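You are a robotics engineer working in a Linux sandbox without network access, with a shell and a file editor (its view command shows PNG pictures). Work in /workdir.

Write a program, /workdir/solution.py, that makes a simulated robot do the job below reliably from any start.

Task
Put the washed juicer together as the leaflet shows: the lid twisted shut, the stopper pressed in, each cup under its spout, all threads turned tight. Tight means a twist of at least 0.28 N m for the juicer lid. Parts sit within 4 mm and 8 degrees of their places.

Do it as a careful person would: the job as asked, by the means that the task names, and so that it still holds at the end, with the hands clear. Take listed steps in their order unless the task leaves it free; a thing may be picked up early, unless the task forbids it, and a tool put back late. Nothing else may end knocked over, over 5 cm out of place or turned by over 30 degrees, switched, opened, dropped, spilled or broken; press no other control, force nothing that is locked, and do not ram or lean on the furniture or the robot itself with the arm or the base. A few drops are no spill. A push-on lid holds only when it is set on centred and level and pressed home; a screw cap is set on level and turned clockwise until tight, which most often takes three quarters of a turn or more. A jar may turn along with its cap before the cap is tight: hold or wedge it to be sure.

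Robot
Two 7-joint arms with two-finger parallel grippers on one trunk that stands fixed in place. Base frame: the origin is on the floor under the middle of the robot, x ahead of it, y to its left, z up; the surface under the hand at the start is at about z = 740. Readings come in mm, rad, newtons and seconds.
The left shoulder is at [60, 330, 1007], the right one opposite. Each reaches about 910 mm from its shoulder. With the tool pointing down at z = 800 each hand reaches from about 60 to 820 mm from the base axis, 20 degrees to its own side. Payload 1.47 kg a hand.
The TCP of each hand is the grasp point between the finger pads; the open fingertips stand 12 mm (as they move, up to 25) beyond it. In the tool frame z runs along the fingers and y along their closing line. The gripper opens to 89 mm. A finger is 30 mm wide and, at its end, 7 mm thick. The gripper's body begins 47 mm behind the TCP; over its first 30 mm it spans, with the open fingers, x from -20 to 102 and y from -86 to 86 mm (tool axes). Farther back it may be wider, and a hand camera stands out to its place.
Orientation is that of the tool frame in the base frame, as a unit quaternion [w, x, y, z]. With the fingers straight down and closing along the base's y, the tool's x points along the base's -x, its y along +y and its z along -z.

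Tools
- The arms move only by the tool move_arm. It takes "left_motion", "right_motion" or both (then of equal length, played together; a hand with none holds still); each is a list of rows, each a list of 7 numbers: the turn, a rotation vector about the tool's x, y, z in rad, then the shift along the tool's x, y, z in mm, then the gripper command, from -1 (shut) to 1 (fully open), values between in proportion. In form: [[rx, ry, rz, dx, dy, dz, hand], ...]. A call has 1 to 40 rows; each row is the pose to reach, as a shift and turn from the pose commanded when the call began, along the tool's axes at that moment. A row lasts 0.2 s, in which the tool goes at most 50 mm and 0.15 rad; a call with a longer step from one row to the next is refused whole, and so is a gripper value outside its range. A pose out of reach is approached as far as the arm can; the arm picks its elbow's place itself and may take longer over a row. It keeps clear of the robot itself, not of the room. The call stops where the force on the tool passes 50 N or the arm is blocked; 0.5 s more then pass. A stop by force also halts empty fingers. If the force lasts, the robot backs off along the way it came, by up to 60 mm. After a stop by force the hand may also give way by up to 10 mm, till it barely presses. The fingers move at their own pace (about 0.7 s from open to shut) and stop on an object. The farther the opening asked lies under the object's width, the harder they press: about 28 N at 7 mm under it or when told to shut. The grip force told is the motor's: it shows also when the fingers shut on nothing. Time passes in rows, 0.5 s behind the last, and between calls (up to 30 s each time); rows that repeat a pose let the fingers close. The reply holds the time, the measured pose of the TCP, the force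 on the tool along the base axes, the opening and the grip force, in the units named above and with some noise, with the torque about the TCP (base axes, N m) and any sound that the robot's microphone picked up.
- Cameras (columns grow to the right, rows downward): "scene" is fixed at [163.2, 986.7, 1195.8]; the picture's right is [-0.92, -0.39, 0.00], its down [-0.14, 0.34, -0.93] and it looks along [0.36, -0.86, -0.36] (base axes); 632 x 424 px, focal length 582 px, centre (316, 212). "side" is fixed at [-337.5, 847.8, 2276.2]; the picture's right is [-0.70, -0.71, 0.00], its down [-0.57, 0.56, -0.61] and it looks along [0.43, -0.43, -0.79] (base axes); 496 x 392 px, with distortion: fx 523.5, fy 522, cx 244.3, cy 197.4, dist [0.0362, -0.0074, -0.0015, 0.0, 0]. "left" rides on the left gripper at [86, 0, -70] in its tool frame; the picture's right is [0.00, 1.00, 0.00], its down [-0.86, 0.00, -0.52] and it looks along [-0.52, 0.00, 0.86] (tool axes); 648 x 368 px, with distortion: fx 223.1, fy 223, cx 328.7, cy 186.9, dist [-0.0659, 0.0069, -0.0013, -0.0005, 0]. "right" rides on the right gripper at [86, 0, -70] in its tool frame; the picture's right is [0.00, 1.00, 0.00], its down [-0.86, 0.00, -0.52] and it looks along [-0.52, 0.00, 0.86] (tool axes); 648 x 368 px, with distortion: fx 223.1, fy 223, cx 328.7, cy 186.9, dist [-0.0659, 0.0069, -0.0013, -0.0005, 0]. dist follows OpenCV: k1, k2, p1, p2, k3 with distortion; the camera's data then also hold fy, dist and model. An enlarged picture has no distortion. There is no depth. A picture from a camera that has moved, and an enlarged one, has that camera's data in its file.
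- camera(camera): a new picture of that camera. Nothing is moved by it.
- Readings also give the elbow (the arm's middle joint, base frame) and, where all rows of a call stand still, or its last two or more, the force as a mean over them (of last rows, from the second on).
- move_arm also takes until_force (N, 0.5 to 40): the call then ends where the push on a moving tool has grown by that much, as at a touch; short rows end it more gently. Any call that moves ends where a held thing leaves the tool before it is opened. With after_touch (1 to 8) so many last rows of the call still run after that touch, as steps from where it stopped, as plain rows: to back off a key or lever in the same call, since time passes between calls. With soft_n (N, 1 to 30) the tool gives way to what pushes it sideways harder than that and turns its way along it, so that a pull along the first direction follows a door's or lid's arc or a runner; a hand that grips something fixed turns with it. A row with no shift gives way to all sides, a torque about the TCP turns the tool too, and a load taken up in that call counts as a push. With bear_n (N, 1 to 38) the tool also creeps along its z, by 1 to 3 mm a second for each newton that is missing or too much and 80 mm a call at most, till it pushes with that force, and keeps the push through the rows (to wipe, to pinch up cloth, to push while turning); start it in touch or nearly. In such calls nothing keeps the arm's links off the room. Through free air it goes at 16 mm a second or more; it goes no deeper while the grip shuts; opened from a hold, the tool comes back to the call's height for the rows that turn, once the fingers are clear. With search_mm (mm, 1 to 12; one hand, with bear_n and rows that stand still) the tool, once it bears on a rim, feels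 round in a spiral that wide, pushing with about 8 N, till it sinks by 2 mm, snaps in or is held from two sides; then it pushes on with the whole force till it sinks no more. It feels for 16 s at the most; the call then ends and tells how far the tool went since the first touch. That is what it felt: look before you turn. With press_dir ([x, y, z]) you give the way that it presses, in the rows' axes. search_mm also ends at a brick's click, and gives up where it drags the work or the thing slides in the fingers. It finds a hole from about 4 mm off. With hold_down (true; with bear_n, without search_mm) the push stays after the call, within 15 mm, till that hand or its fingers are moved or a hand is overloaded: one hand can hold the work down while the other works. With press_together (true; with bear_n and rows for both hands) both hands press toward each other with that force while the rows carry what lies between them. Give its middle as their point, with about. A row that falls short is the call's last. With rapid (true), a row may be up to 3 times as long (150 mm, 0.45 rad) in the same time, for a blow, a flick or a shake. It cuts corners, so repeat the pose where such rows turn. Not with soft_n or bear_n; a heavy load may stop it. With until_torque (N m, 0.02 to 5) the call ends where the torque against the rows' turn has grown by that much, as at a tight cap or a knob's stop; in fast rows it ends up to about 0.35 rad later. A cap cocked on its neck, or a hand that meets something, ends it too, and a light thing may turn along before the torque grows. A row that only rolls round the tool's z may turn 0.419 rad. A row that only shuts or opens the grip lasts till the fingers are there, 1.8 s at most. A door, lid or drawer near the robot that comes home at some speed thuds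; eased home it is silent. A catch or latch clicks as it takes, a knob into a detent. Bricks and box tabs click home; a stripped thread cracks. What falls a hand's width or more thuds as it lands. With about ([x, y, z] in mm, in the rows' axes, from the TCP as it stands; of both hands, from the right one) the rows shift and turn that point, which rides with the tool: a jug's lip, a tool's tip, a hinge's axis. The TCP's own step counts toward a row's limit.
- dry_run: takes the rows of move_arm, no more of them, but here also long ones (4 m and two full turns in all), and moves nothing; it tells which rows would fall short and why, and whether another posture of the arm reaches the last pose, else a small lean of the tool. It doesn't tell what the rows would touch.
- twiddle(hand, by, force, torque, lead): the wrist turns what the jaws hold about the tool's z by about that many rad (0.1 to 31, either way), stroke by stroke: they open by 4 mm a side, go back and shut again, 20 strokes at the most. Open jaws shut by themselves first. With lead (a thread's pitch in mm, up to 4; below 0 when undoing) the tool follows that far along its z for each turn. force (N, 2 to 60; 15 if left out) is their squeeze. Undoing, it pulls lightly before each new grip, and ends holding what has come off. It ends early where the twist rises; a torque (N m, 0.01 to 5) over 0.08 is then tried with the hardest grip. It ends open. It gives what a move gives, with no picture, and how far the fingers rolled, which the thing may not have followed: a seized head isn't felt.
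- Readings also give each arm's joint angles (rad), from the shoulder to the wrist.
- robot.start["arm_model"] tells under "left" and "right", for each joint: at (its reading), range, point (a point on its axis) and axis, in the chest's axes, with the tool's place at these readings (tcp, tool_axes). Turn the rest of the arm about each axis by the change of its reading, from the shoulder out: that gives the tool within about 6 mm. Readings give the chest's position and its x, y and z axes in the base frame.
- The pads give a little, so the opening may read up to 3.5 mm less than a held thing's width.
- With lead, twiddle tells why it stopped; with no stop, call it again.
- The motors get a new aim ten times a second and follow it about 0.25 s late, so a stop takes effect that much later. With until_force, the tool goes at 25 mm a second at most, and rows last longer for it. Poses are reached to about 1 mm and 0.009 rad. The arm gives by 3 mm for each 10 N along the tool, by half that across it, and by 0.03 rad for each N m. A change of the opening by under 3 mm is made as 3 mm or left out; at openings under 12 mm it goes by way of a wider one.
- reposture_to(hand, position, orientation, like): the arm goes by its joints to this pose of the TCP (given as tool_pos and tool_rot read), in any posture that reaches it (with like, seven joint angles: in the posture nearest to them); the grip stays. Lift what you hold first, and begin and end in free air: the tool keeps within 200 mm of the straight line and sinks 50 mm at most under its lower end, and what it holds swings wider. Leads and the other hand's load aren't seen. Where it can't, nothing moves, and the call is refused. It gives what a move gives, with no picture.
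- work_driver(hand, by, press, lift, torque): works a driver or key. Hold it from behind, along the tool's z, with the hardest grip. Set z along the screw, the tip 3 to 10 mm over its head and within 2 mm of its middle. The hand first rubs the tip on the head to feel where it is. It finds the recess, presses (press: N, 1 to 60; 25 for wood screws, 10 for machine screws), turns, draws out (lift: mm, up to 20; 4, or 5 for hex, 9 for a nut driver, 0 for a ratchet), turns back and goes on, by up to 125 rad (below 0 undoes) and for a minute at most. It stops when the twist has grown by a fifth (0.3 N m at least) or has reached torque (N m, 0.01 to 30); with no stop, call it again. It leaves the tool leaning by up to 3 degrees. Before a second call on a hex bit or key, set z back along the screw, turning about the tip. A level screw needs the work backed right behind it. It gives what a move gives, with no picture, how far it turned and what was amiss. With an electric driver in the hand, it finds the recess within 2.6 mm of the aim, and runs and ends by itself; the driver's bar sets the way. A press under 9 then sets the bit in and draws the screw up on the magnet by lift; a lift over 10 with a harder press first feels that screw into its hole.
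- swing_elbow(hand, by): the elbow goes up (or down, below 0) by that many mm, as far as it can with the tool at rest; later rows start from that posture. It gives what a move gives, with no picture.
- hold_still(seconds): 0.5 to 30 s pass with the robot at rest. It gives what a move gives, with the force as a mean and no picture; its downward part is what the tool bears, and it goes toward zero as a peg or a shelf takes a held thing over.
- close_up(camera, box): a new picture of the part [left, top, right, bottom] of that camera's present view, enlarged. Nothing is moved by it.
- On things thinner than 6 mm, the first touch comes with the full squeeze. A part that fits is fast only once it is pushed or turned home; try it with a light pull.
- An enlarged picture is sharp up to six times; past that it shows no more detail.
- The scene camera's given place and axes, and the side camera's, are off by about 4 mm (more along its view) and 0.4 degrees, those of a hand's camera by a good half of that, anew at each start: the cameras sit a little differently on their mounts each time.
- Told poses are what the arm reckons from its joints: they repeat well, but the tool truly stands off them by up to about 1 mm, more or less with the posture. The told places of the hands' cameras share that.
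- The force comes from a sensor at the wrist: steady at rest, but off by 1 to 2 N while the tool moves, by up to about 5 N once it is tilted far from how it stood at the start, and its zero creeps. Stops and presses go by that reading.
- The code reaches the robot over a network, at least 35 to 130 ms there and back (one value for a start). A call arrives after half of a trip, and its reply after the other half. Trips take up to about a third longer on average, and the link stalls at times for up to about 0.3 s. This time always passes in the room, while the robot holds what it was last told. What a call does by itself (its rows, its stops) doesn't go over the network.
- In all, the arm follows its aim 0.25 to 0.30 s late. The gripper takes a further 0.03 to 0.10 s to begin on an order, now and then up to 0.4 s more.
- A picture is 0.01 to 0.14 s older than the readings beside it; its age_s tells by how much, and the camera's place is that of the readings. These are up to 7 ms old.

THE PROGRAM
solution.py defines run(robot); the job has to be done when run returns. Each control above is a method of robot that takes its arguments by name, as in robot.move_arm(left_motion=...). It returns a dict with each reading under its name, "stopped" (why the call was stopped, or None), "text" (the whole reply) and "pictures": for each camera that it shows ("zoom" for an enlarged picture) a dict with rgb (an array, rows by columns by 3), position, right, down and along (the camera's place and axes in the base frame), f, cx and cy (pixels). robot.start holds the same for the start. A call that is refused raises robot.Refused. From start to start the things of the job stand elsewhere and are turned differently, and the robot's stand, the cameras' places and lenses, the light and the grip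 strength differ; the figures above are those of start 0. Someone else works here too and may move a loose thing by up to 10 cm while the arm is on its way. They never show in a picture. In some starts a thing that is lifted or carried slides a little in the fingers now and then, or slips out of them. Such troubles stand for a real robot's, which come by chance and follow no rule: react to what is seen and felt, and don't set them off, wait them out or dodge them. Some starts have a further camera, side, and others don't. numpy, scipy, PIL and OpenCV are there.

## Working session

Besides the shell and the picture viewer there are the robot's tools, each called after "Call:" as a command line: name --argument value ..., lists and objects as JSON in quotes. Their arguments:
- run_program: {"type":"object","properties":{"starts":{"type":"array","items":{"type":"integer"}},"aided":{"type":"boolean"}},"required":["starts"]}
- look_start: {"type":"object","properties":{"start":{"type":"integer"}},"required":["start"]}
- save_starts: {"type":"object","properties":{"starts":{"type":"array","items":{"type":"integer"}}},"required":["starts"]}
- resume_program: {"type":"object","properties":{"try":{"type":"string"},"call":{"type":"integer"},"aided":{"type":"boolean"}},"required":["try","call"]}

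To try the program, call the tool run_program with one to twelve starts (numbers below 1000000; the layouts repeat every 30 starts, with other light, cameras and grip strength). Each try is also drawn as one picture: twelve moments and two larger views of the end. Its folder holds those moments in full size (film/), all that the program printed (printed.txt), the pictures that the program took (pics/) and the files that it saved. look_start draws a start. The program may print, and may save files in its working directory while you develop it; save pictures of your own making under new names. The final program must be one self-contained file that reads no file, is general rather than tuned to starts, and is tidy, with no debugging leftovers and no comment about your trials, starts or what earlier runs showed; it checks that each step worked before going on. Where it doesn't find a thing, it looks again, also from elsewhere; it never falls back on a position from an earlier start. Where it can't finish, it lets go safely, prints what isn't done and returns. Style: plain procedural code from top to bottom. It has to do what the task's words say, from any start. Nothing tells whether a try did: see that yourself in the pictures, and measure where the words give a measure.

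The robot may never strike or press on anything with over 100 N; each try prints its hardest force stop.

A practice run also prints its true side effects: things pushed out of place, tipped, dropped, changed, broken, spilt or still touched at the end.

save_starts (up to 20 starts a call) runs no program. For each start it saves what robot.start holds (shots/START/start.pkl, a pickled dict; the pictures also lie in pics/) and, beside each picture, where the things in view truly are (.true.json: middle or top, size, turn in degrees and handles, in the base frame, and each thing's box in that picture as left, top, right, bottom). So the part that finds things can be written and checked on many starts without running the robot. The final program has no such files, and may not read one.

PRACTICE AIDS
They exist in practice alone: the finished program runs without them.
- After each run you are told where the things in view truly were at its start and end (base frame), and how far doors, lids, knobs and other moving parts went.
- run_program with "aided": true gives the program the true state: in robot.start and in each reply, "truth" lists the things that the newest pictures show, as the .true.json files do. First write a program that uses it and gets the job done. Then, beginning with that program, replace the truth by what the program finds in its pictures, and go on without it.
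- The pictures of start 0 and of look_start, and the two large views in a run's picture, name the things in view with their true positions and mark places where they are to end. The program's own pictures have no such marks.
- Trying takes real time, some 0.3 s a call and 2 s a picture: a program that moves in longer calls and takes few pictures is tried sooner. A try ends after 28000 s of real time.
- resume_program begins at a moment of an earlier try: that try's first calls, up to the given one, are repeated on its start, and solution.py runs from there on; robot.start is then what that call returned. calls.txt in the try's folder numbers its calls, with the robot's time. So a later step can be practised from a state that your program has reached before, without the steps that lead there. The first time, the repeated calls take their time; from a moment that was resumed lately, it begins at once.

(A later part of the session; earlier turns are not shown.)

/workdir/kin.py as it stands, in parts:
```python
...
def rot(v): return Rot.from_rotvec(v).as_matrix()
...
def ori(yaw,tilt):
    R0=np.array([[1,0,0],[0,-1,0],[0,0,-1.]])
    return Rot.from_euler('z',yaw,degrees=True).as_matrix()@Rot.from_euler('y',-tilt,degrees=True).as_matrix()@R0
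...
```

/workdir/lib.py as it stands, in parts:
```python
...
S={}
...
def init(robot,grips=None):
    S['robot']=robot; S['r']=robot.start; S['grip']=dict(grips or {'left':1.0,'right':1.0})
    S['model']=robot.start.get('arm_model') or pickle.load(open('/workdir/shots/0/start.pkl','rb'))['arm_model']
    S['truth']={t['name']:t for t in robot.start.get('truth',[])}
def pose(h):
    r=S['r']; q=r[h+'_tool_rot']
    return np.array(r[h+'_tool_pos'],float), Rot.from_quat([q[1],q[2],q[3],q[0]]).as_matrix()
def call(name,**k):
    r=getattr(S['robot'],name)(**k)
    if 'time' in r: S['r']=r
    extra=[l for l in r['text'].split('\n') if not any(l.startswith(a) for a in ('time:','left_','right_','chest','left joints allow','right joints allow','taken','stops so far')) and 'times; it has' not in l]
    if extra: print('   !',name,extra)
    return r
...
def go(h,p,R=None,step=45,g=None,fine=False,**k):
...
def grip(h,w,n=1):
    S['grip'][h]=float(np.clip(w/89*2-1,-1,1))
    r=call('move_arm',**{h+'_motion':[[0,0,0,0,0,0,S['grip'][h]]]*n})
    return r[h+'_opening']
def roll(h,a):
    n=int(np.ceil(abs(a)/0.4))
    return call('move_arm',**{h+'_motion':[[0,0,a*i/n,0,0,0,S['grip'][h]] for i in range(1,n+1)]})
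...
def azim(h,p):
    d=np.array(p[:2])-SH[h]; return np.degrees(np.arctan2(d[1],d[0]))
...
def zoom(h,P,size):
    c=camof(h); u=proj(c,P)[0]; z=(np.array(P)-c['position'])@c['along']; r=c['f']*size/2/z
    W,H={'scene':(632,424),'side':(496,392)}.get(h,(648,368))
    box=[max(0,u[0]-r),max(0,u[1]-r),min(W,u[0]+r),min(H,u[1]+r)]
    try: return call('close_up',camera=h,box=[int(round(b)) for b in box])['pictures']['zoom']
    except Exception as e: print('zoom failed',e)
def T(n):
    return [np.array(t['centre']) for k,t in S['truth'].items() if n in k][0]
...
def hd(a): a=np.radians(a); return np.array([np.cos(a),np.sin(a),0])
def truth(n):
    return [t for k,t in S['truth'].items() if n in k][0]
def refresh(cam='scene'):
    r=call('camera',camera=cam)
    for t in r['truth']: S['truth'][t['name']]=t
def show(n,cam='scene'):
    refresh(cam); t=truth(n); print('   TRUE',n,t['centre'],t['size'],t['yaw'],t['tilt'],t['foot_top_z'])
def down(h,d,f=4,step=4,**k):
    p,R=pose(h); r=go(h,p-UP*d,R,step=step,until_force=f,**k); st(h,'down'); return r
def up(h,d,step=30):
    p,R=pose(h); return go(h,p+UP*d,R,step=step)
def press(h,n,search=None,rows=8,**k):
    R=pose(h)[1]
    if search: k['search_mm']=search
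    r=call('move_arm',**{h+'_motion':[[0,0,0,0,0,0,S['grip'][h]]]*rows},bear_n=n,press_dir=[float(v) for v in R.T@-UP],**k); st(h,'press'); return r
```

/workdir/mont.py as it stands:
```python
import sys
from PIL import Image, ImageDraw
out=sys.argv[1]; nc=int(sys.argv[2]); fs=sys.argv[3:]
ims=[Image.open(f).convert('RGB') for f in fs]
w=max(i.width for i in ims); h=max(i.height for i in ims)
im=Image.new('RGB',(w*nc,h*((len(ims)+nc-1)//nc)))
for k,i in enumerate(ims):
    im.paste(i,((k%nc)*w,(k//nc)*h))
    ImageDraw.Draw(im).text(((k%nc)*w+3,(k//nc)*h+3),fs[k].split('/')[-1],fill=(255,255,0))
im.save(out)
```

View /workdir/m.png

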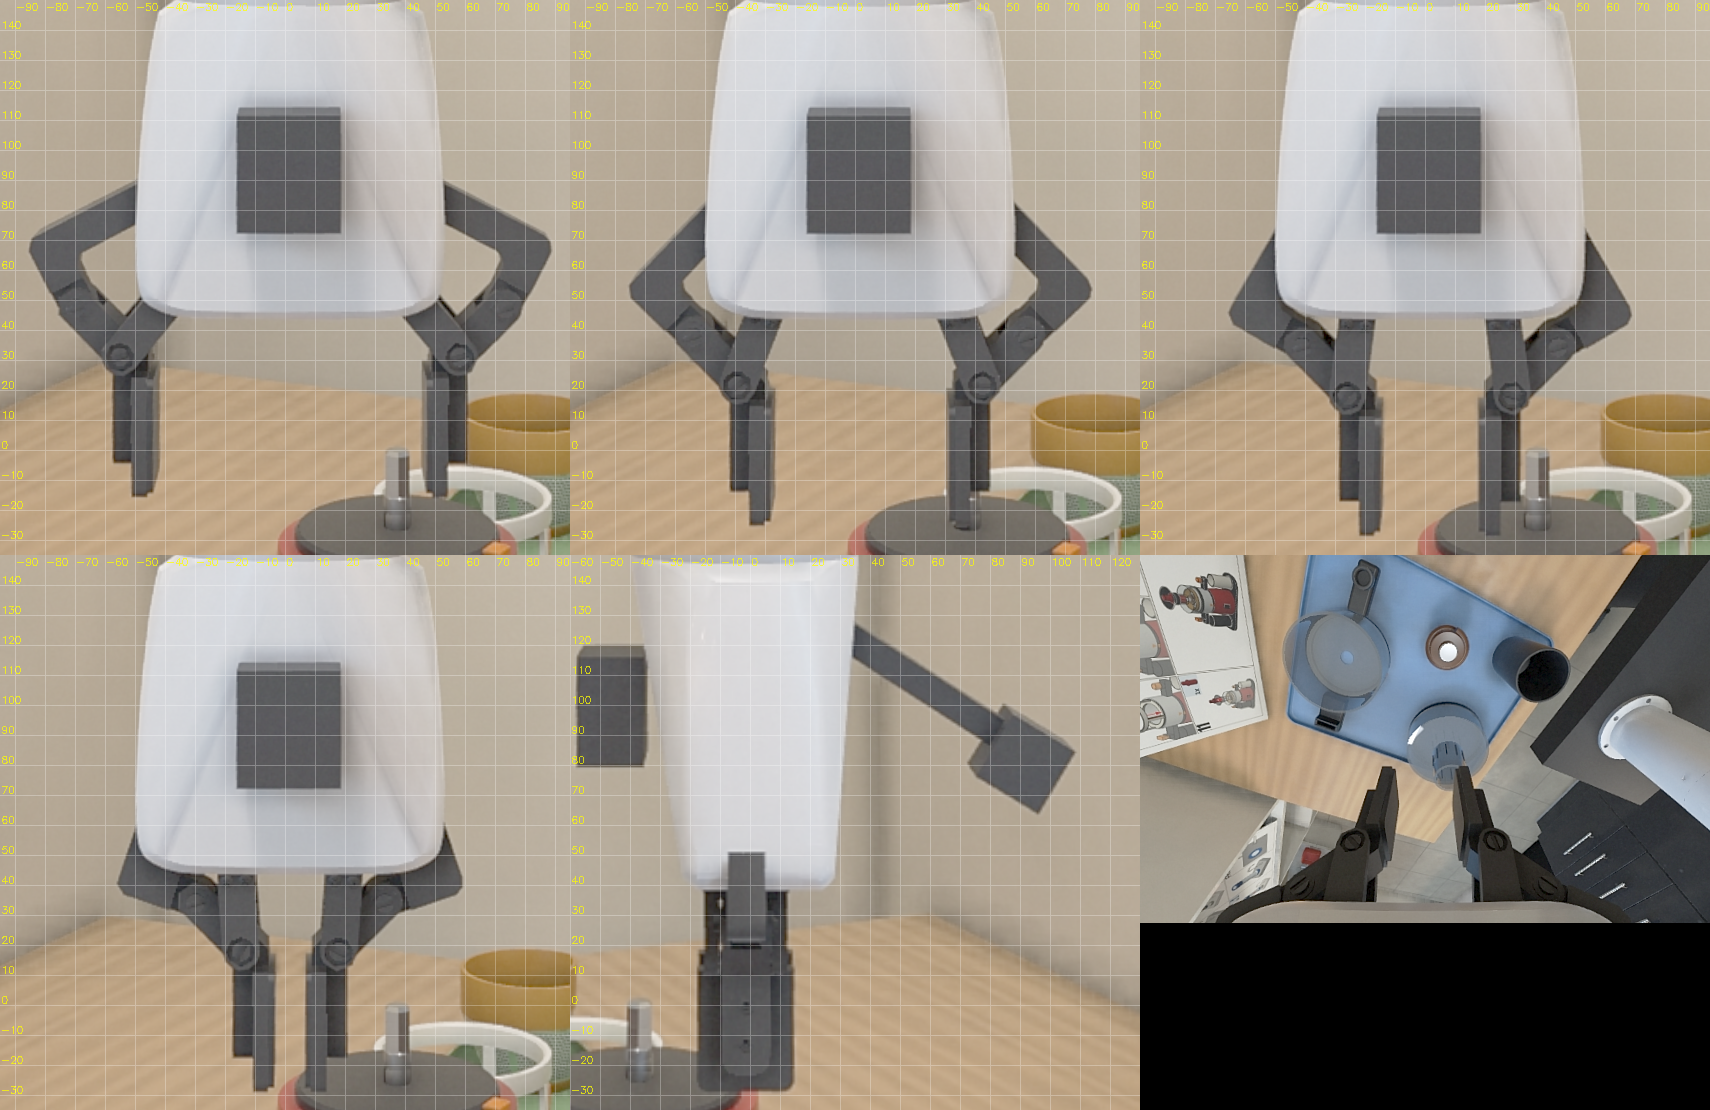

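```bash
cd /workdir; sed -i "s/extra=\[l for/extra=[l.split('; the commanded')[0][:260] for/" lib.py; cat >> lib.py <<'E'
def st(h,tag=''):
    r=S['r']; p,R=pose(h)
    print(tag,h,'t',r['time'],p,'tilt %.1f'%np.degrees(np.arccos(-R[2,2])),'F',r[h+'_force'],'T',r[h+'_ft_torque'],'o',r[h+'_opening'],'q6',r[h+'_joint angles'][5])
def fix(h,n,xy,yaw=None):
    refresh(); t=truth(n); p,R=pose(h); c=np.array(t['centre']); Q=np.eye(3) if yaw is None else rot([0,0,np.radians(yaw-t['yaw'])])
    go(h,np.r_[xy[:2],c[2]]+Q@(p-c),Q@R,fine=True); show(n)
def park(h): go(h,[400,-330 if h=='right' else 330,1100],ori(0,0))
def over(h,q,R,z):
    p,R0=pose(h)
    if p[2]<z-2: go(h,[p[0],p[1],z],R0)
    go(h,[q[0],q[1],z],R,fine=True)
def pick(h,q,R,w,z=900):
    over(h,q,R,z); grip(h,w); go(h,q,R,fine=True); print('  grip',grip(h,0)); st(h,'picked')
E
cat > solution.py <<'E'
import sys; sys.path.insert(0,'/workdir')
from lib import *
def run(robot):
    init(robot)
    roll('left',-2.7); roll('right',2.6)
    M=T('motor'); my=truth('motor')['yaw']+90
    h='left'; c=T('bowl'); by=truth('bowl')['yaw']+90
    q=c+hd(by+90)*56.5; pick(h,[q[0],q[1],808],ori(by,0),25); up(h,175); show('bowl'); call('camera',camera=h)
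    over(h,M+hd(my+90)*56.5,ori(my,0),985); fix(h,'bowl',M,my-90); call('camera',camera=h)
    down(h,70); show('bowl'); press(h,10); show('bowl')
    grip(h,25); up(h,60); show('bowl'); show('motor'); park(h)
    h='right'; c=T('seal'); R=ori(azim(h,M),0)
    pick(h,[c[0],c[1],744+1.5+24.5],R,45); up(h,200); show('seal'); call('camera',camera=h)
    over(h,M,R,975); go(h,[M[0],M[1],942],R,fine=True); call('camera',camera=h); show('seal'); down(h,50); show('seal'); press(h,10); show('seal'); press(h,25); show('seal'); 
    up(h,4); grip(h,40); up(h,80); show('seal'); call('camera',camera=h)
    c=T('stopper'); q=M-hd(my+90)*100; R=ori(my,0)
    pick(h,[c[0],c[1],744+12+25],R,40); up(h,60); show('stopper'); call('camera',camera=h); zoom('scene',T('stopper'),60)
    over(h,q,R,950); down(h,30); show('stopper'); press(h,10); show('stopper'); press(h,25); show('stopper'); up(h,6); st(h); grip(h,40); up(h,60); show('stopper')
    c=T('gate'); q=M+hd(my+90)*100; R=ori(0,0)
    pick(h,[c[0],c[1],744+23+25],R,30); up(h,60); show('gate'); call('camera',camera=h); zoom('scene',T('gate'),60)
    over(h,q,ori(my,0),985); go(h,[q[0],q[1],960]); down(h,35); show('gate'); press(h,10); show('gate'); press(h,25); show('gate'); up(h,6); st(h); grip(h,30); up(h,60); show('gate'); show('bowl')
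    zoom('scene',T('bowl'),260)
E
```

```text
(no output)
```

Call:
run_program --starts '[0]' --aided true

```text
start 0: the program ran to its end; ended at 122 s after 118 calls; force stops 0; side effects: none; picture: runs/008_start0/film.png
truly, at the start (base frame, mm): juicer motor middle [506.0, 110.0, 825.0], turned -96.0 degrees; black pulp cup middle [330.0, 325.0, 794.0], turned -90.0 degrees; white juice cup middle [336.0, -300.0, 794.0], turned -90.0 degrees; juicing bowl middle [542.0, 417.0, 777.0], turned -90.0 degrees; orange shaft seal middle [456.0, -105.0, 748.0], turned -90.0 degrees; white wiper cage middle [558.0, -132.0, 776.0], turned -90.0 degrees; juicer strainer middle [561.0, -280.0, 782.0], turned -90.0 degrees; brown auger middle [428.0, 347.0, 784.0], turned -90.0 degrees; black hopper middle [355.0, -130.0, 765.0], turned -90.0 degrees; red pusher middle [440.0, -300.0, 790.0], turned -90.0 degrees; orange pulp gate middle [413.0, -227.0, 762.0], turned -90.0 degrees; juicer lid middle [360.0, 480.0, 798.0], turned -90.0 degrees; orange juice stopper middle [446.0, -170.0, 757.0], turned -90.0 degrees; blue tray middle [450.0, 417.0, 746.0], turned -90.0 degrees; green tray middle [458.0, -205.0, 748.0], turned -90.0 degrees
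truly, at the end (base frame, mm): juicer motor middle [506.0, 110.0, 825.0], turned -96.0 degrees; black pulp cup middle [330.0, 325.0, 794.0], turned -90.0 degrees; white juice cup middle [336.0, -300.0, 794.0], turned -90.0 degrees; juicing bowl middle [508.0, 109.0, 902.0], turned -93.0 degrees; orange shaft seal middle [506.0, 110.0, 885.0], turned -82.0 degrees; white wiper cage middle [558.0, -132.0, 776.0], turned -90.0 degrees; juicer strainer middle [561.0, -280.0, 782.0], turned -90.0 degrees; brown auger middle [428.0, 347.0, 784.0], turned -90.0 degrees; black hopper middle [355.0, -130.0, 765.0], turned -90.0 degrees; red pusher middle [440.0, -300.0, 790.0], turned -90.0 degrees; orange pulp gate middle [513.0, 201.0, 910.0], turned -80.0 degrees; juicer lid middle [360.0, 480.0, 798.0], turned -90.0 degrees; orange juice stopper middle [505.0, 14.0, 913.0], turned -98.0 degrees; blue tray middle [450.0, 417.0, 746.0], turned -90.0 degrees; juicer leaflet middle [785.0, 384.0, 873.0], turned -77.0 degrees

   TRUE stopper [445.0, -170.0, 818.0] [22.0, 22.0, 26.0] -90.0 2 [804.0, 831.0]
   ! move_arm ['stopped in row 7 (right hand): the force on the tool changed by as much as was asked']
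down right t 83.8 [496.1  10.5 933.8] tilt 0.4 F [0.3, -0.1, 0.9] T [0.01, -0.01, 0.0] o 22.1 q6 1.098
   TRUE stopper [495.0, 10.0, 911.0] [22.0, 22.0, 26.0] -90.0 1 [897.0, 924.0]
press right t 86.2 [497.3   9.  929.2] tilt 0.2 F [-0.3, -3.6, 9.2] T [-0.06, 0.03, 0.02] o 22.1 q6 1.08
   TRUE stopper [497.0, 9.0, 906.0] [22.0, 22.0, 26.0] -90.0 1 [893.0, 919.0]
press right t 88.6 [499.5   8.8 928.1] tilt 0.4 F [-3.9, -8.5, 24.0] T [-0.15, 0.1, 0.03] o 21.6 q6 1.066
   TRUE stopper [499.0, 9.0, 905.0] [22.0, 22.0, 26.0] -90.0 3 [892.0, 919.0]
 right t 89.5 [499.7   8.7 928.2] tilt 0.4 F [-0.3, -5.7, 16.1] T [-0.09, 0.02, 0.01] o 21.6 q6 1.07
   TRUE stopper [507.0, 14.0, 914.0] [22.0, 22.0, 26.0] -128.0 78 [899.0, 928.0]
  grip 11.5
picked right t 101.7 [ 414.  -227.6  792.2] tilt 0.3 F [-0.1, 0.0, -0.6] T [0.0, -0.03, 0.01] o 11.5 q6 0.522
   TRUE gate [413.0, -228.0, 822.0] [12.0, 26.0, 36.0] -90.0 1 [804.0, 840.0]
   ! move_arm ['right hand out of reach, approached as far as the arm can: row 10 (row 10: the arm is stretched; short by 24.0 mm and 0.0 rad)']
   ! move_arm ['right hand out of reach, approached as far as the arm can: row 1 (row 1: the arm is stretched; short by 23.0 mm and 0.017 rad)']
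   ! move_arm ['right hand out of reach, approached as far as the arm can: row 1 (row 1: the arm is stretched; short by 23.0 mm and 0.017 rad)']
   ! move_arm ['right hand out of reach, approached as far as the arm can: row 1 (row 1: the arm is stretched; short by 30.0 mm and 0.0 rad)']
down right t 112.6 [508.6 188.8 944.9] tilt 0.0 F [-0.1, 0.0, -0.5] T [0.01, -0.02, 0.02] o 11.5 q6 1.47
   TRUE gate [508.0, 189.0, 915.0] [12.0, 26.0, 36.0] -95.0 1 [897.0, 933.0]
press right t 115.0 [508.  191.6 936.5] tilt 0.4 F [-0.6, 2.6, 8.6] T [-0.12, 0.07, 0.06] o 11.5 q6 1.428
   TRUE gate [508.0, 192.0, 906.0] [12.0, 26.0, 36.0] -95.0 2 [888.0, 924.0]
press right t 117.4 [506.9 196.  932.4] tilt 1.4 F [-2.6, 5.5, 23.0] T [-0.16, 0.11, 0.01] o 11.5 q6 1.386
   TRUE gate [507.0, 196.0, 902.0] [12.0, 26.0, 36.0] -95.0 2 [884.0, 921.0]
 right t 118.4 [507.  196.2 932.3] tilt 1.6 F [-0.6, 7.1, 16.7] T [0.1, 0.03, 0.01] o 11.5 q6 1.379
   TRUE gate [513.0, 201.0, 910.0] [12.0, 26.0, 36.0] -80.0 74 [899.0, 922.0]
   TRUE bowl [508.0, 109.0, 902.0] [230.0, 115.0, 66.0] -93.0 4 [864.0, 939.0]
```

```bash
cd /workdir; d=$(ls -d runs/* | tail -1); cat $d/printed.txt | cut -c1-300; tail -1 $d/calls.txt; python3 mont.py m.png 3 $(ls $d/pics/*{left,right,zoom}.png | grep -v 000_)
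```

```text
  grip 4.3
picked left t 15.2 [542.6 473.3 807.9] tilt 0.4 F [1.0, -0.1, 0.2] T [-0.01, 0.01, 0.04] o 4.3 q6 0.696
   TRUE bowl [543.0, 419.0, 951.0] [230.0, 115.0, 66.0] -89.0 1 [917.0, 985.0]
   TRUE bowl [507.0, 110.0, 954.0] [230.0, 115.0, 66.0] -96.0 1 [920.0, 989.0]
   ! move_arm ['stopped in row 17 (left hand): the force on the tool changed by as much as was asked']
down left t 28.8 [513.3 164.8 929.6] tilt 0.3 F [-0.1, 0.2, -1.6] T [0.07, 0.04, -0.02] o 4.3 q6 1.011
   TRUE bowl [507.0, 109.0, 899.0] [230.0, 115.0, 66.0] -96.0 1 [865.0, 932.0]
press left t 31.2 [513.8 164.8 928.9] tilt 0.3 F [-5.1, 2.1, 7.9] T [-0.03, 0.0, -0.15] o 4.3 q6 0.998
   TRUE bowl [507.0, 109.0, 898.0] [230.0, 115.0, 66.0] -96.0 0 [865.0, 932.0]
   TRUE bowl [507.0, 109.0, 898.0] [230.0, 115.0, 66.0] -96.0 0 [865.0, 931.0]
   TRUE motor [506.0, 110.0, 825.0] [290.0, 132.0, 170.0] -96.0 0 [740.0, 910.0]
  grip 27.1
picked right t 45.2 [ 456.  -104.8  769.1] tilt 0.5 F [0.4, 0.0, 0.1] T [0.0, -0.01, 0.01] o 27.1 q6 0.525
   TRUE seal [457.0, -105.0, 949.0] [30.0, 32.0, 9.0] -89.0 0 [944.0, 953.0]
   TRUE seal [506.0, 110.0, 921.0] [30.0, 32.0, 9.0] -89.0 0 [916.0, 926.0]
   ! move_arm ['stopped in row 5 (right hand): the force on the tool changed by as much as was asked']
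down right t 56.3 [505.4 109.6 932.4] tilt 0.3 F [0.1, 0.0, 0.3] T [0.04, 0.0, 0.01] o 27.1 q6 1.208
   TRUE seal [506.0, 110.0, 912.0] [30.0, 32.0, 9.0] -89.0 0 [907.0, 916.0]
press right t 58.7 [505.9 109.9 909.1] tilt 0.3 F [-0.1, -0.1, -0.2] T [0.03, -0.01, 0.02] o 31.2 q6 1.15
   TRUE seal [506.0, 110.0, 889.0] [30.0, 32.0, 9.0] -89.0 0 [884.0, 893.0]
press right t 61.1 [505.9 110.  901.8] tilt 0.5 F [-7.7, -8.7, 25.2] T [-0.3, 0.43, 0.04] o 31.2 q6 1.127
   TRUE seal [506.0, 110.0, 881.0] [30.0, 32.0, 9.0] -89.0 0 [877.0, 886.0]
   TRUE seal [506.0, 110.0, 881.0] [30.0, 32.0, 9.0] -89.0 0 [877.0, 886.0]
  grip 21.1
picked right t 75.5 [ 446.4 -170.8  780.7] tilt 0.1 F [-0.1, -0.2, -0.4] T [0.04, 0.0, 0.01] o 21.1 q6 0.518
   TRUE stopper [445.0, -170.0, 818.0] [22.0, 22.0, 26.0] -90.0 2 [804.0, 831.0]
   ! move_arm ['stopped in row 7 (right hand): the force on the tool changed by as much as was asked']
down right t 83.8 [496.1  10.5 933.8] tilt 0.4 F [0.3, -0.1, 0.9] T [0.01, -0.01, 0.0] o 22.1 q6 1.098
   TRUE stopper [495.0, 10.0, 911.0] [22.0, 22.0, 26.0] -90.0 1 [897.0, 924.0]
press right t 86.2 [497.3   9.  929.2] tilt 0.2 F [-0.3, -3.6, 9.2] T [-0.06, 0.03, 0.02] o 22.1 q6 1.08
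   TRUE stopper [497.0, 9.0, 906.0] [22.0, 22.0, 26.0] -90.0 1 [893.0, 919.0]
press right t 88.6 [499.5   8.8 928.1] tilt 0.4 F [-3.9, -8.5, 24.0] T [-0.15, 0.1, 0.03] o 21.6 q6 1.066
   TRUE stopper [499.0, 9.0, 905.0] [22.0, 22.0, 26.0] -90.0 3 [892.0, 919.0]
 right t 89.5 [499.7   8.7 928.2] tilt 0.4 F [-0.3, -5.7, 16.1] T [-0.09, 0.02, 0.01] o 21.6 q6 1.07
   TRUE stopper [507.0, 14.0, 914.0] [22.0, 22.0, 26.0] -128.0 78 [899.0, 928.0]
  grip 11.5
picked right t 101.7 [ 414.  -227.6  792.2] tilt 0.3 F [-0.1, 0.0, -0.6] T [0.0, -0.03, 0.01] o 11.5 q6 0.522
   TRUE gate [413.0, -228.0, 822.0] [12.0, 26.0, 36.0] -90.0 1 [804.0, 840.0]
   ! move_arm ['right hand out of reach, approached as far as the arm can: row 10 (row 10: the arm is stretched; short by 24.0 mm and 0.0 rad)']
   ! move_arm ['right hand out of reach, approached as far as the arm can: row 1 (row 1: the arm is stretched; short by 23.0 mm and 0.017 rad)']
   ! move_arm ['right hand out of reach, approached as far as the arm can: row 1 (row 1: the arm is stretched; short by 23.0 mm and 0.017 rad)']
   ! move_arm ['right hand out of reach, approached as far as the arm can: row 1 (row 1: the arm is stretched; short by 30.0 mm and 0.0 rad)']
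down right t 112.6 [508.6 188.8 944.9] tilt 0.0 F [-0.1, 0.0, -0.5] T [0.01, -0.02, 0.02] o 11.5 q6 1.47
   TRUE gate [508.0, 189.0, 915.0] [12.0, 26.0, 36.0] -95.0 1 [897.0, 933.0]
press right t 115.0 [508.  191.6 936.5] tilt 0.4 F [-0.6, 2.6, 8.6] T [-0.12, 0.07, 0.06] o 11.5 q6 1.428
   TRUE gate [508.0, 192.0, 906.0] [12.0, 26.0, 36.0] -95.0 2 [888.0, 924.0]
press right t 117.4 [506.9 196.  932.4] tilt 1.4 F [-2.6, 5.5, 23.0] T [-0.16, 0.11, 0.01] o 11.5 q6 1.386
   TRUE gate [507.0, 196.0, 902.0] [12.0, 26.0, 36.0] -95.0 2 [884.0, 921.0]
 right t 118.4 [507.  196.2 932.3] tilt 1.6 F [-0.6, 7.1, 16.7] T [0.1, 0.03, 0.01] o 11.5 q6 1.379
   TRUE gate [513.0, 201.0, 910.0] [12.0, 26.0, 36.0] -80.0 74 [899.0, 922.0]
   TRUE bowl [508.0, 109.0, 902.0] [230.0, 115.0, 66.0] -93.0 4 [864.0, 939.0]
118 121.8 s close_up
```

View /workdir/m.png

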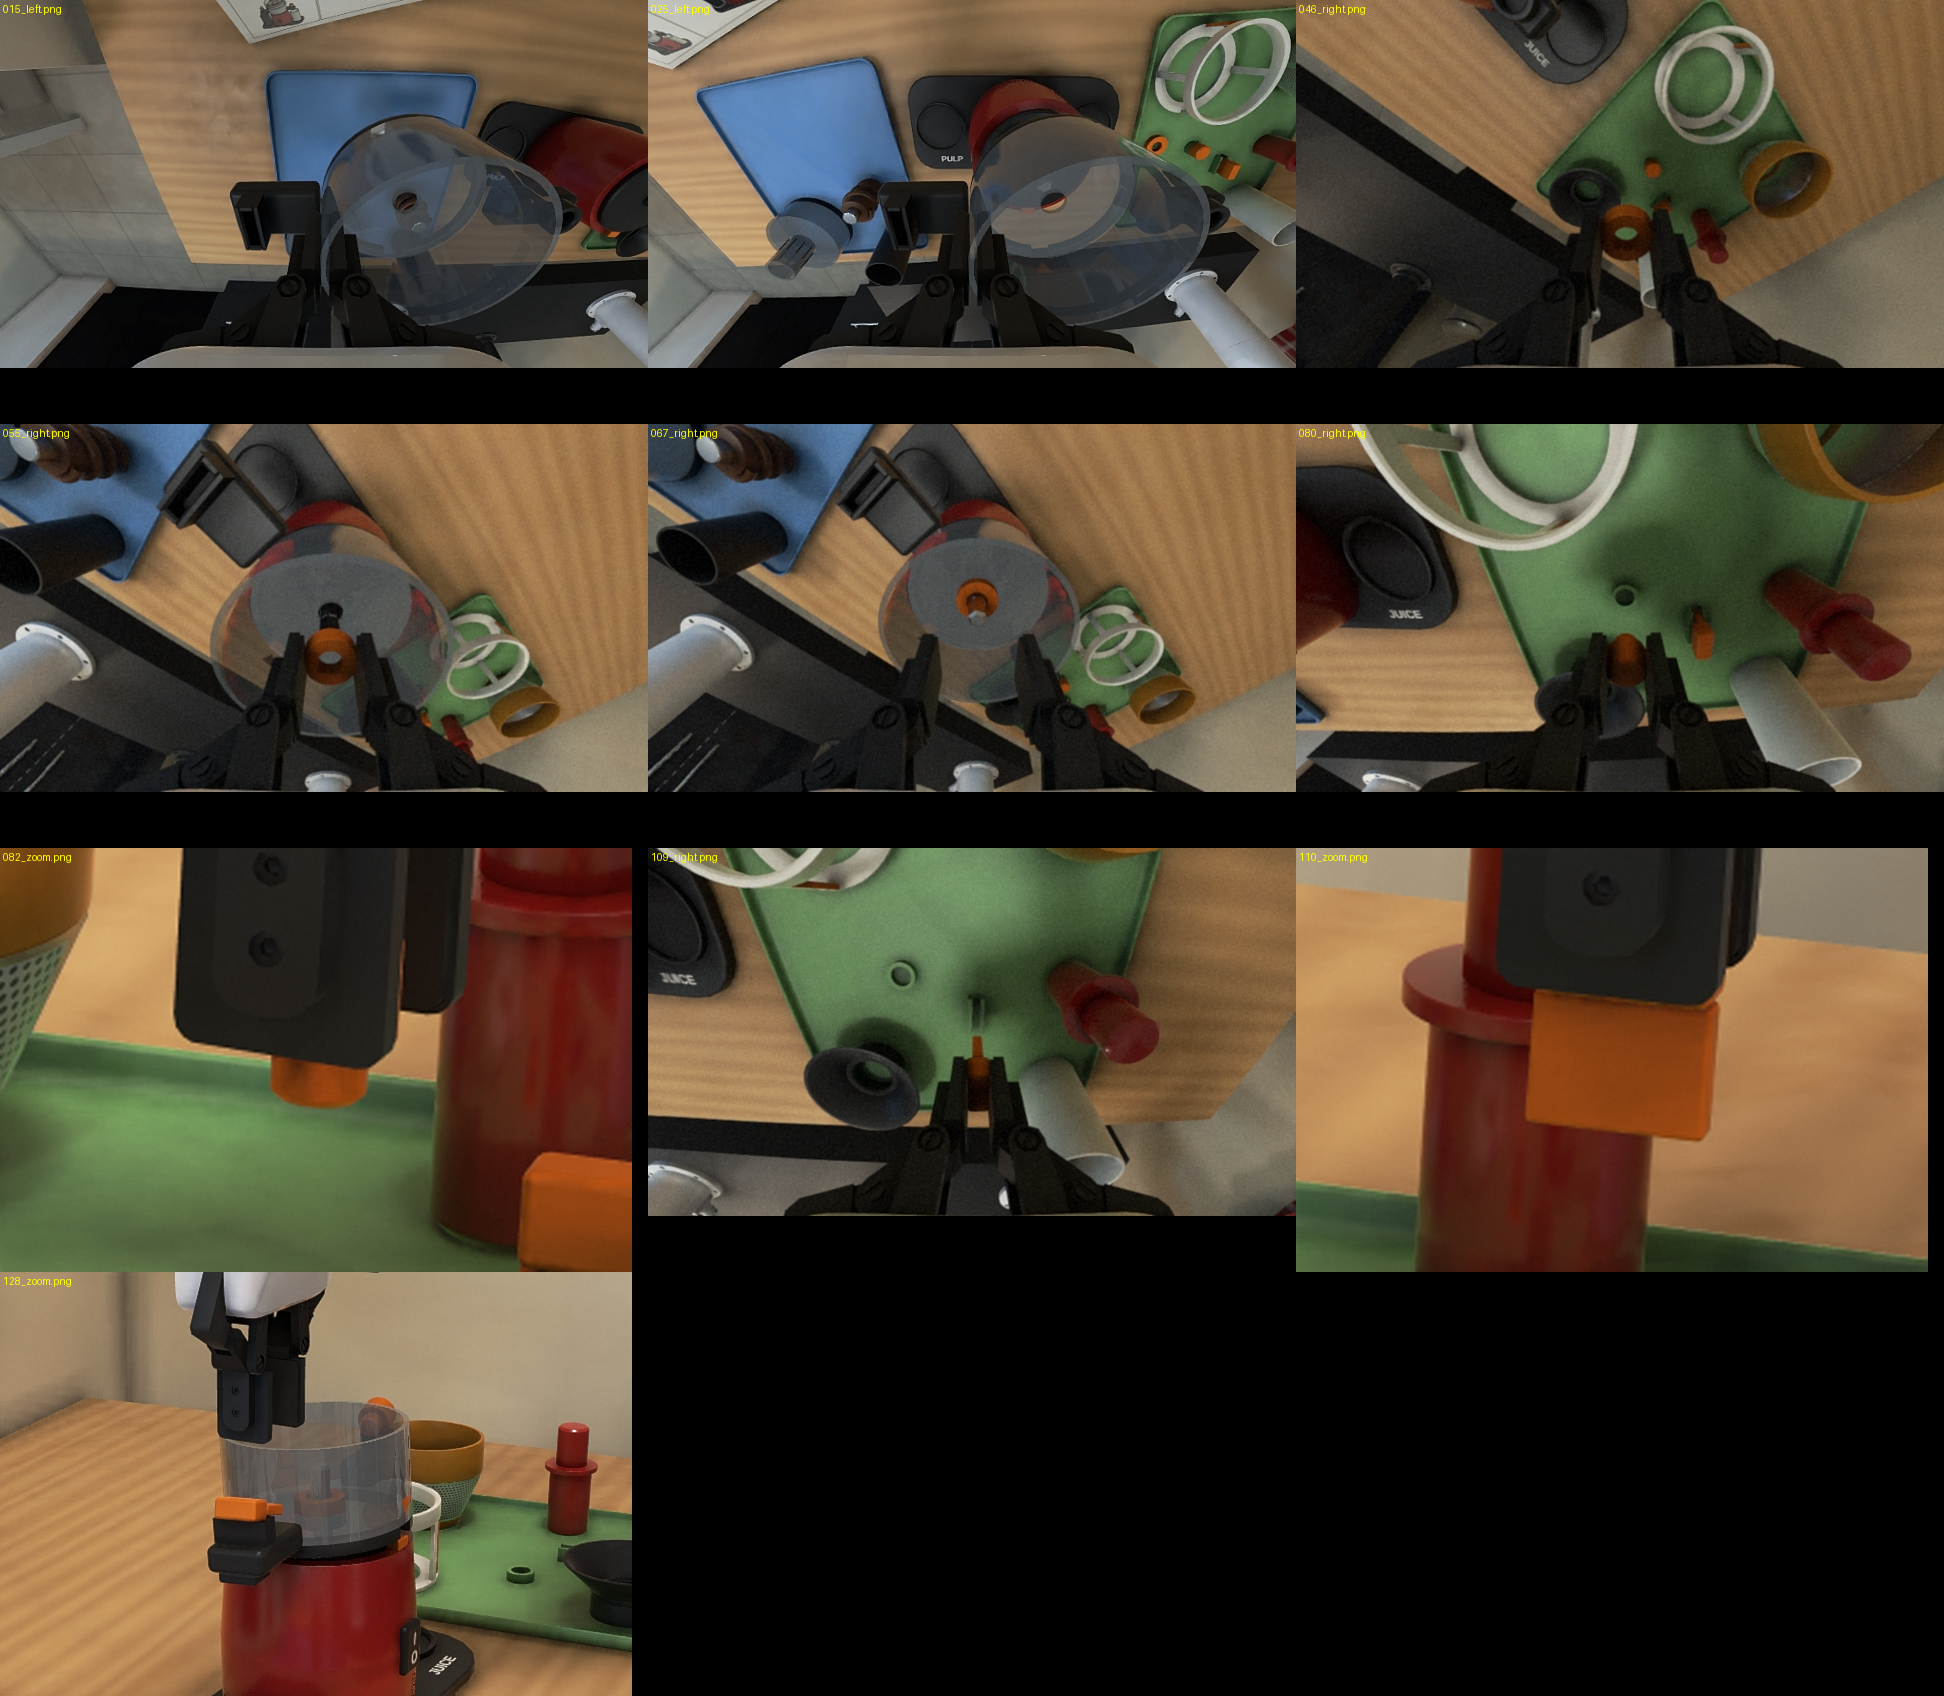

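```bash
cd /workdir; sed -n '14,32p;50,75p' runs/008_start0/calls.txt | tr '\n' ';'
```

```text
14 18.1 s move_arm;15 20.2 s move_arm;16 21.1 s move_arm;17 21.9 s move_arm;18 22.0 s camera;19 22.9 s move_arm;20 23.7 s move_arm;21 24.6 s move_arm;22 24.7 s camera;23 24.8 s camera;24 28.8 s move_arm;25 28.9 s camera;26 31.2 s move_arm;27 31.3 s camera;28 33.2 s move_arm;29 34.2 s move_arm;30 34.3 s camera;31 34.5 s camera;32 36.3 s move_arm;50 54.6 s camera;51 54.7 s camera;52 56.3 s move_arm;53 56.4 s camera;54 58.7 s move_arm;55 58.8 s camera;56 61.1 s move_arm;57 61.2 s camera;58 62.0 s move_arm;59 63.5 s move_arm;60 64.8 s move_arm;61 64.9 s camera;62 65.0 s camera;63 67.9 s move_arm;64 69.5 s move_arm;65 70.4 s move_arm;66 71.2 s move_arm;67 72.5 s move_arm;68 73.3 s move_arm;69 74.2 s move_arm;70 75.5 s move_arm;71 76.8 s move_arm;72 76.9 s camera;73 77.0 s camera;74 77.1 s camera;75 77.2 s close_up;
```

```bash
cd /workdir; cat > solution.py <<'E'
import sys; sys.path.insert(0,'/workdir')
from lib import *
def hold(h,B,my,s):
    q=B+hd(my+90)*56.5*s; R=ori(my-90*s,0)
    R=ori(my-45*s,0)
    over(h,q,R,1000); grip(h,0); go(h,[q[0],q[1],965]); down(h,20); press(h,14,hold_down=True); show('bowl')
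def run(robot):
    init(robot,{'left':25/44.5-1,'right':40/44.5-1}); refresh(); refresh('side')
    M=T('motor'); my=truth('motor')['yaw']+90; B=T('bowl')
    h='right'
    c=T('stopper'); q=B-hd(my+90)*100; R=ori(my,0)
    pick(h,[c[0],c[1],744+12+25],R,40,z=980); up(h,60); show('stopper')
    hold('left',B,my,1)
    over(h,q,R,950); fix(h,'stopper',q); down(h,30,2); show('stopper'); press(h,4,search=4); show('stopper'); press(h,10); show('stopper'); press(h,18); show('stopper');  press(h,25); show('stopper'); show('bowl')
    zoom('scene',T('bowl'),260)
    up(h,7); st(h); up(h,1.5); st(h); show('stopper'); grip(h,40); up(h,60); show('stopper'); park(h)
    h='left'; up(h,60); show('bowl'); B=T('bowl')
    c=T('gate'); q=B+hd(my+90)*100; R=ori(0,0)
    pick(h,[c[0],c[1],744+23+25],R,30,z=1020); up(h,60); show('gate')
    over(h,q,ori(my,0),1020); go(h,[q[0],q[1],960]); fix(h,'gate',q,my-90)
    hold('right',B,my,-1)
    down(h,35,2); show('gate'); press(h,4,search=4); show('gate'); press(h,10); show('gate'); press(h,18); show('gate'); up(h,5); st(h);up(h,1.5); st(h); show('gate'); grip(h,30); up(h,60); show('gate'); show('bowl')
    up('right',60); park('right'); park('left')
    zoom('scene',T('bowl'),260)
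E
```

```text
(no output)
```

Call:
resume_program --try "runs/008_start0" --call 62 --aided true

```text
start 0: the program ran to its end; ended at 188 s after 98 calls; force stops 0; side effects: none; picture: runs/009_start0/film.png
truly, at the start (base frame, mm): juicer motor middle [506.0, 110.0, 825.0], turned -96.0 degrees; black pulp cup middle [330.0, 325.0, 794.0], turned -90.0 degrees; white juice cup middle [336.0, -300.0, 794.0], turned -90.0 degrees; juicing bowl middle [542.0, 417.0, 777.0], turned -90.0 degrees; orange shaft seal middle [456.0, -105.0, 748.0], turned -90.0 degrees; white wiper cage middle [558.0, -132.0, 776.0], turned -90.0 degrees; juicer strainer middle [561.0, -280.0, 782.0], turned -90.0 degrees; brown auger middle [428.0, 347.0, 784.0], turned -90.0 degrees; black hopper middle [355.0, -130.0, 765.0], turned -90.0 degrees; red pusher middle [440.0, -300.0, 790.0], turned -90.0 degrees; orange pulp gate middle [413.0, -227.0, 762.0], turned -90.0 degrees; juicer lid middle [360.0, 480.0, 798.0], turned -90.0 degrees; orange juice stopper middle [446.0, -170.0, 757.0], turned -90.0 degrees; blue tray middle [450.0, 417.0, 746.0], turned -90.0 degrees; green tray middle [458.0, -205.0, 748.0], turned -90.0 degrees
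truly, at the end (base frame, mm): juicer motor middle [506.0, 110.0, 825.0], turned -96.0 degrees; black pulp cup middle [330.0, 325.0, 794.0], turned -90.0 degrees; white juice cup middle [336.0, -300.0, 794.0], turned -90.0 degrees; juicing bowl middle [507.0, 110.0, 898.0], turned -97.0 degrees; orange shaft seal middle [507.0, 110.0, 881.0], turned -88.0 degrees; white wiper cage middle [558.0, -132.0, 776.0], turned -90.0 degrees; juicer strainer middle [561.0, -280.0, 782.0], turned -90.0 degrees; brown auger middle [428.0, 347.0, 784.0], turned -90.0 degrees; black hopper middle [355.0, -130.0, 765.0], turned -90.0 degrees; red pusher middle [440.0, -300.0, 790.0], turned -90.0 degrees; orange pulp gate middle [413.0, -227.0, 762.0], turned -90.0 degrees; juicer lid middle [360.0, 480.0, 798.0], turned -90.0 degrees; orange juice stopper middle [495.0, 13.0, 905.0], turned -88.0 degrees; blue tray middle [450.0, 417.0, 746.0], turned -90.0 degrees; green tray middle [458.0, -205.0, 748.0], turned -90.0 degrees; tea towel middle [50.0, -575.0, 999.0], its own corners [[266.0, -569.0, 847.0], [-153.0, -563.0, 833.0], [-162.0, -582.0, 852.0], [245.0, -591.0, 835.0]], 6% lying open
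 [507.0, 109.0, 898.0] [230.0, 115.0, 66.0] -98.0 0 [865.0, 931.0]
   ! move_arm ['left hand out of reach, approached as far as the arm can: row 1 (row 1: the arm would meet the other arm; short by 16.0 mm and 0.0 rad)']
   ! move_arm ['left hand out of reach, approached as far as the arm can: row 1 (row 1: the arm would meet the other arm; short by 42.0 mm and 0.0 rad)']
   ! move_arm ['left hand out of reach, approached as far as the arm can: row 1 (row 1: the arm would meet the other arm; short by 42.0 mm and 0.0 rad)']
  grip 0.0
picked left t 130.4 [ 412.9 -225.4 1002.3] tilt 1.1 F [2.7, 10.7, 4.2] T [-1.85, 0.41, 0.06] o 0.0 q6 1.497
   ! move_arm ['left hand out of reach, approached as far as the arm can: row 2 (row 2: the arm is stretched; short by 7.0 mm and 0.0 rad)']
   TRUE gate [413.0, -227.0, 762.0] [12.0, 26.0, 36.0] -90.0 0 [744.0, 780.0]
   TRUE gate [413.0, -227.0, 762.0] [12.0, 26.0, 36.0] -90.0 0 [744.0, 780.0]
   ! move_arm ['stopped in row 5 (right hand): the force on the tool changed by as much as was asked']
down right t 154.5 [501.6  53.  955.1] tilt 0.1 F [-0.2, 0.1, 0.1] T [0.01, -0.05, 0.01] o 0.0 q6 1.194
press right t 156.8 [501.9  53.3 954.9] tilt 0.6 F [-3.0, -3.0, 13.3] T [-0.06, 0.0, 0.02] o 0.0 q6 1.18
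   TRUE bowl [507.0, 110.0, 898.0] [230.0, 115.0, 66.0] -97.0 0 [865.0, 931.0]
down left t 159.4 [666.5 630.9 925.1] tilt 0.4 F [-0.2, -0.2, 0.0] T [0.03, -0.03, -0.01] o 0.0 q6 1.974
   TRUE gate [413.0, -227.0, 762.0] [12.0, 26.0, 36.0] -90.0 0 [744.0, 780.0]
press left t 172.1 [666.5 630.  845.8] tilt 0.4 F [0.1, -0.1, 0.0] T [0.02, 0.01, -0.01] o 0.0 q6 1.859
   TRUE gate [413.0, -227.0, 762.0] [12.0, 26.0, 36.0] -90.0 0 [744.0, 780.0]
press left t 174.5 [666.3 630.8 811.8] tilt 0.4 F [0.1, -0.1, 0.0] T [0.02, 0.01, -0.01] o 0.0 q6 1.805
   TRUE gate [413.0, -227.0, 762.0] [12.0, 26.0, 36.0] -90.0 0 [744.0, 780.0]
press left t 176.9 [666.7 630.9 764.6] tilt 0.3 F [-1.1, -0.6, 2.6] T [0.02, 0.0, -0.03] o 0.0 q6 1.724
   TRUE gate [413.0, -227.0, 762.0] [12.0, 26.0, 36.0] -90.0 0 [744.0, 780.0]
 left t 177.9 [666.8 630.9 767.7] tilt 0.4 F [0.2, -0.1, -0.2] T [0.01, 0.02, -0.01] o 0.0 q6 1.728
 left t 178.7 [666.4 630.5 769.9] tilt 0.4 F [0.1, -0.1, -0.1] T [0.02, 0.01, -0.01] o 0.0 q6 1.731
   TRUE gate [413.0, -227.0, 762.0] [12.0, 26.0, 36.0] -90.0 0 [744.0, 780.0]
   TRUE gate [413.0, -227.0, 762.0] [12.0, 26.0, 36.0] -90.0 0 [744.0, 780.0]
   TRUE bowl [507.0, 110.0, 898.0] [230.0, 115.0, 66.0] -97.0 0 [865.0, 931.0]
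```

```bash
cd /workdir; d=$(ls -d runs/* | tail -1); echo $d; cat $d/printed.txt | cut -c1-300; tail -1 $d/calls.txt; python3 mont.py m.png 3 $(ls $d/pics/*zoom.png | grep -v 000_)
```

```text
runs/009_start0
  grip 21.1
picked right t 75.5 [ 446.4 -170.4  781.6] tilt 0.4 F [-0.2, -0.2, -0.1] T [0.04, -0.01, 0.0] o 21.1 q6 0.532
   TRUE stopper [446.0, -171.0, 817.0] [22.0, 22.0, 26.0] -90.0 0 [804.0, 830.0]
   ! move_arm ['stopped in row 5 (left hand): the force on the tool changed by as much as was asked']
down left t 84.1 [513.5 165.3 955.5] tilt 0.5 F [0.0, -0.2, 0.9] T [0.06, 0.04, -0.02] o 0.0 q6 1.077
press left t 86.4 [514.2 165.  955.3] tilt 0.7 F [-3.6, 1.4, 13.9] T [0.06, 0.11, -0.02] o 0.0 q6 1.065
   TRUE bowl [507.0, 109.0, 898.0] [230.0, 115.0, 66.0] -97.0 0 [865.0, 931.0]
   TRUE stopper [496.0, 9.0, 925.0] [22.0, 22.0, 26.0] -89.0 0 [912.0, 938.0]
   ! move_arm ['stopped in row 5 (right hand): the force on the tool changed by as much as was asked']
down right t 96.3 [496.2   9.4 938.6] tilt 0.1 F [0.0, 0.0, 0.0] T [0.02, -0.04, 0.0] o 21.6 q6 1.098
   TRUE stopper [496.0, 9.0, 914.0] [22.0, 22.0, 26.0] -89.0 0 [901.0, 927.0]
   ! move_arm ['the right tool went since the first touch: [-2.9, 2.6, -7.9]', 'stopped in row 8 (right hand): it sank and bears again, or is held from two sides']
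press right t 103.0 [493.8  12.4 930.2] tilt 0.6 F [-0.1, -0.3, -0.1] T [0.03, -0.03, 0.0] o 21.6 q6 1.094
   TRUE stopper [493.0, 12.0, 906.0] [22.0, 22.0, 26.0] -89.0 0 [893.0, 919.0]
press right t 105.4 [494.1  12.7 930. ] tilt 0.4 F [-3.3, -3.2, 10.2] T [-0.09, 0.11, 0.01] o 21.6 q6 1.091
   TRUE stopper [494.0, 13.0, 906.0] [22.0, 22.0, 26.0] -89.0 0 [893.0, 919.0]
press right t 107.8 [494.5  12.7 930.2] tilt 0.4 F [-6.7, -5.9, 17.4] T [-0.17, 0.19, 0.01] o 21.6 q6 1.089
   TRUE stopper [494.0, 13.0, 906.0] [22.0, 22.0, 26.0] -89.0 0 [893.0, 919.0]
   ! move_arm ['heard: snap']
press right t 110.2 [494.8  12.3 928.7] tilt 0.2 F [-9.9, -8.0, 25.2] T [-0.26, 0.17, 0.0] o 21.6 q6 1.082
   TRUE stopper [494.0, 12.0, 905.0] [22.0, 22.0, 26.0] -89.0 1 [891.0, 918.0]
   TRUE bowl [507.0, 109.0, 898.0] [230.0, 115.0, 66.0] -98.0 0 [865.0, 931.0]
 right t 111.5 [494.9  12.3 928.7] tilt 0.3 F [-4.8, -4.1, 13.1] T [-0.12, 0.04, 0.0] o 21.6 q6 1.082
 right t 112.4 [494.9  12.3 928.7] tilt 0.3 F [-4.5, -3.4, 11.7] T [-0.12, -0.02, -0.01] o 21.6 q6 1.084
   TRUE stopper [494.0, 12.0, 905.0] [22.0, 22.0, 26.0] -89.0 1 [891.0, 918.0]
   TRUE stopper [494.0, 12.0, 905.0] [22.0, 22.0, 26.0] -89.0 0 [892.0, 918.0]
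   TRUE bowl [507.0, 109.0, 898.0] [230.0, 115.0, 66.0] -98.0 0 [865.0, 931.0]
   ! move_arm ['left hand out of reach, approached as far as the arm can: row 1 (row 1: the arm would meet the other arm; short by 16.0 mm and 0.0 rad)']
   ! move_arm ['left hand out of reach, approached as far as the arm can: row 1 (row 1: the arm would meet the other arm; short by 42.0 mm and 0.0 rad)']
   ! move_arm ['left hand out of reach, approached as far as the arm can: row 1 (row 1: the arm would meet the other arm; short by 42.0 mm and 0.0 rad)']
  grip 0.0
picked left t 130.4 [ 412.9 -225.4 1002.3] tilt 1.1 F [2.7, 10.7, 4.2] T [-1.85, 0.41, 0.06] o 0.0 q6 1.497
   ! move_arm ['left hand out of reach, approached as far as the arm can: row 2 (row 2: the arm is stretched; short by 7.0 mm and 0.0 rad)']
   TRUE gate [413.0, -227.0, 762.0] [12.0, 26.0, 36.0] -90.0 0 [744.0, 780.0]
   TRUE gate [413.0, -227.0, 762.0] [12.0, 26.0, 36.0] -90.0 0 [744.0, 780.0]
   ! move_arm ['stopped in row 5 (right hand): the force on the tool changed by as much as was asked']
down right t 154.5 [501.6  53.  955.1] tilt 0.1 F [-0.2, 0.1, 0.1] T [0.01, -0.05, 0.01] o 0.0 q6 1.194
press right t 156.8 [501.9  53.3 954.9] tilt 0.6 F [-3.0, -3.0, 13.3] T [-0.06, 0.0, 0.02] o 0.0 q6 1.18
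   TRUE bowl [507.0, 110.0, 898.0] [230.0, 115.0, 66.0] -97.0 0 [865.0, 931.0]
down left t 159.4 [666.5 630.9 925.1] tilt 0.4 F [-0.2, -0.2, 0.0] T [0.03, -0.03, -0.01] o 0.0 q6 1.974
   TRUE gate [413.0, -227.0, 762.0] [12.0, 26.0, 36.0] -90.0 0 [744.0, 780.0]
press left t 172.1 [666.5 630.  845.8] tilt 0.4 F [0.1, -0.1, 0.0] T [0.02, 0.01, -0.01] o 0.0 q6 1.859
   TRUE gate [413.0, -227.0, 762.0] [12.0, 26.0, 36.0] -90.0 0 [744.0, 780.0]
press left t 174.5 [666.3 630.8 811.8] tilt 0.4 F [0.1, -0.1, 0.0] T [0.02, 0.01, -0.01] o 0.0 q6 1.805
   TRUE gate [413.0, -227.0, 762.0] [12.0, 26.0, 36.0] -90.0 0 [744.0, 780.0]
press left t 176.9 [666.7 630.9 764.6] tilt 0.3 F [-1.1, -0.6, 2.6] T [0.02, 0.0, -0.03] o 0.0 q6 1.724
   TRUE gate [413.0, -227.0, 762.0] [12.0, 26.0, 36.0] -90.0 0 [744.0, 780.0]
 left t 177.9 [666.8 630.9 767.7] tilt 0.4 F [0.2, -0.1, -0.2] T [0.01, 0.02, -0.01] o 0.0 q6 1.728
 left t 178.7 [666.4 630.5 769.9] tilt 0.4 F [0.1, -0.1, -0.1] T [0.02, 0.01, -0.01] o 0.0 q6 1.731
   TRUE gate [413.0, -227.0, 762.0] [12.0, 26.0, 36.0] -90.0 0 [744.0, 780.0]
   TRUE gate [413.0, -227.0, 762.0] [12.0, 26.0, 36.0] -90.0 0 [744.0, 780.0]
   TRUE bowl [507.0, 110.0, 898.0] [230.0, 115.0, 66.0] -97.0 0 [865.0, 931.0]
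160 188.3 s close_up
```

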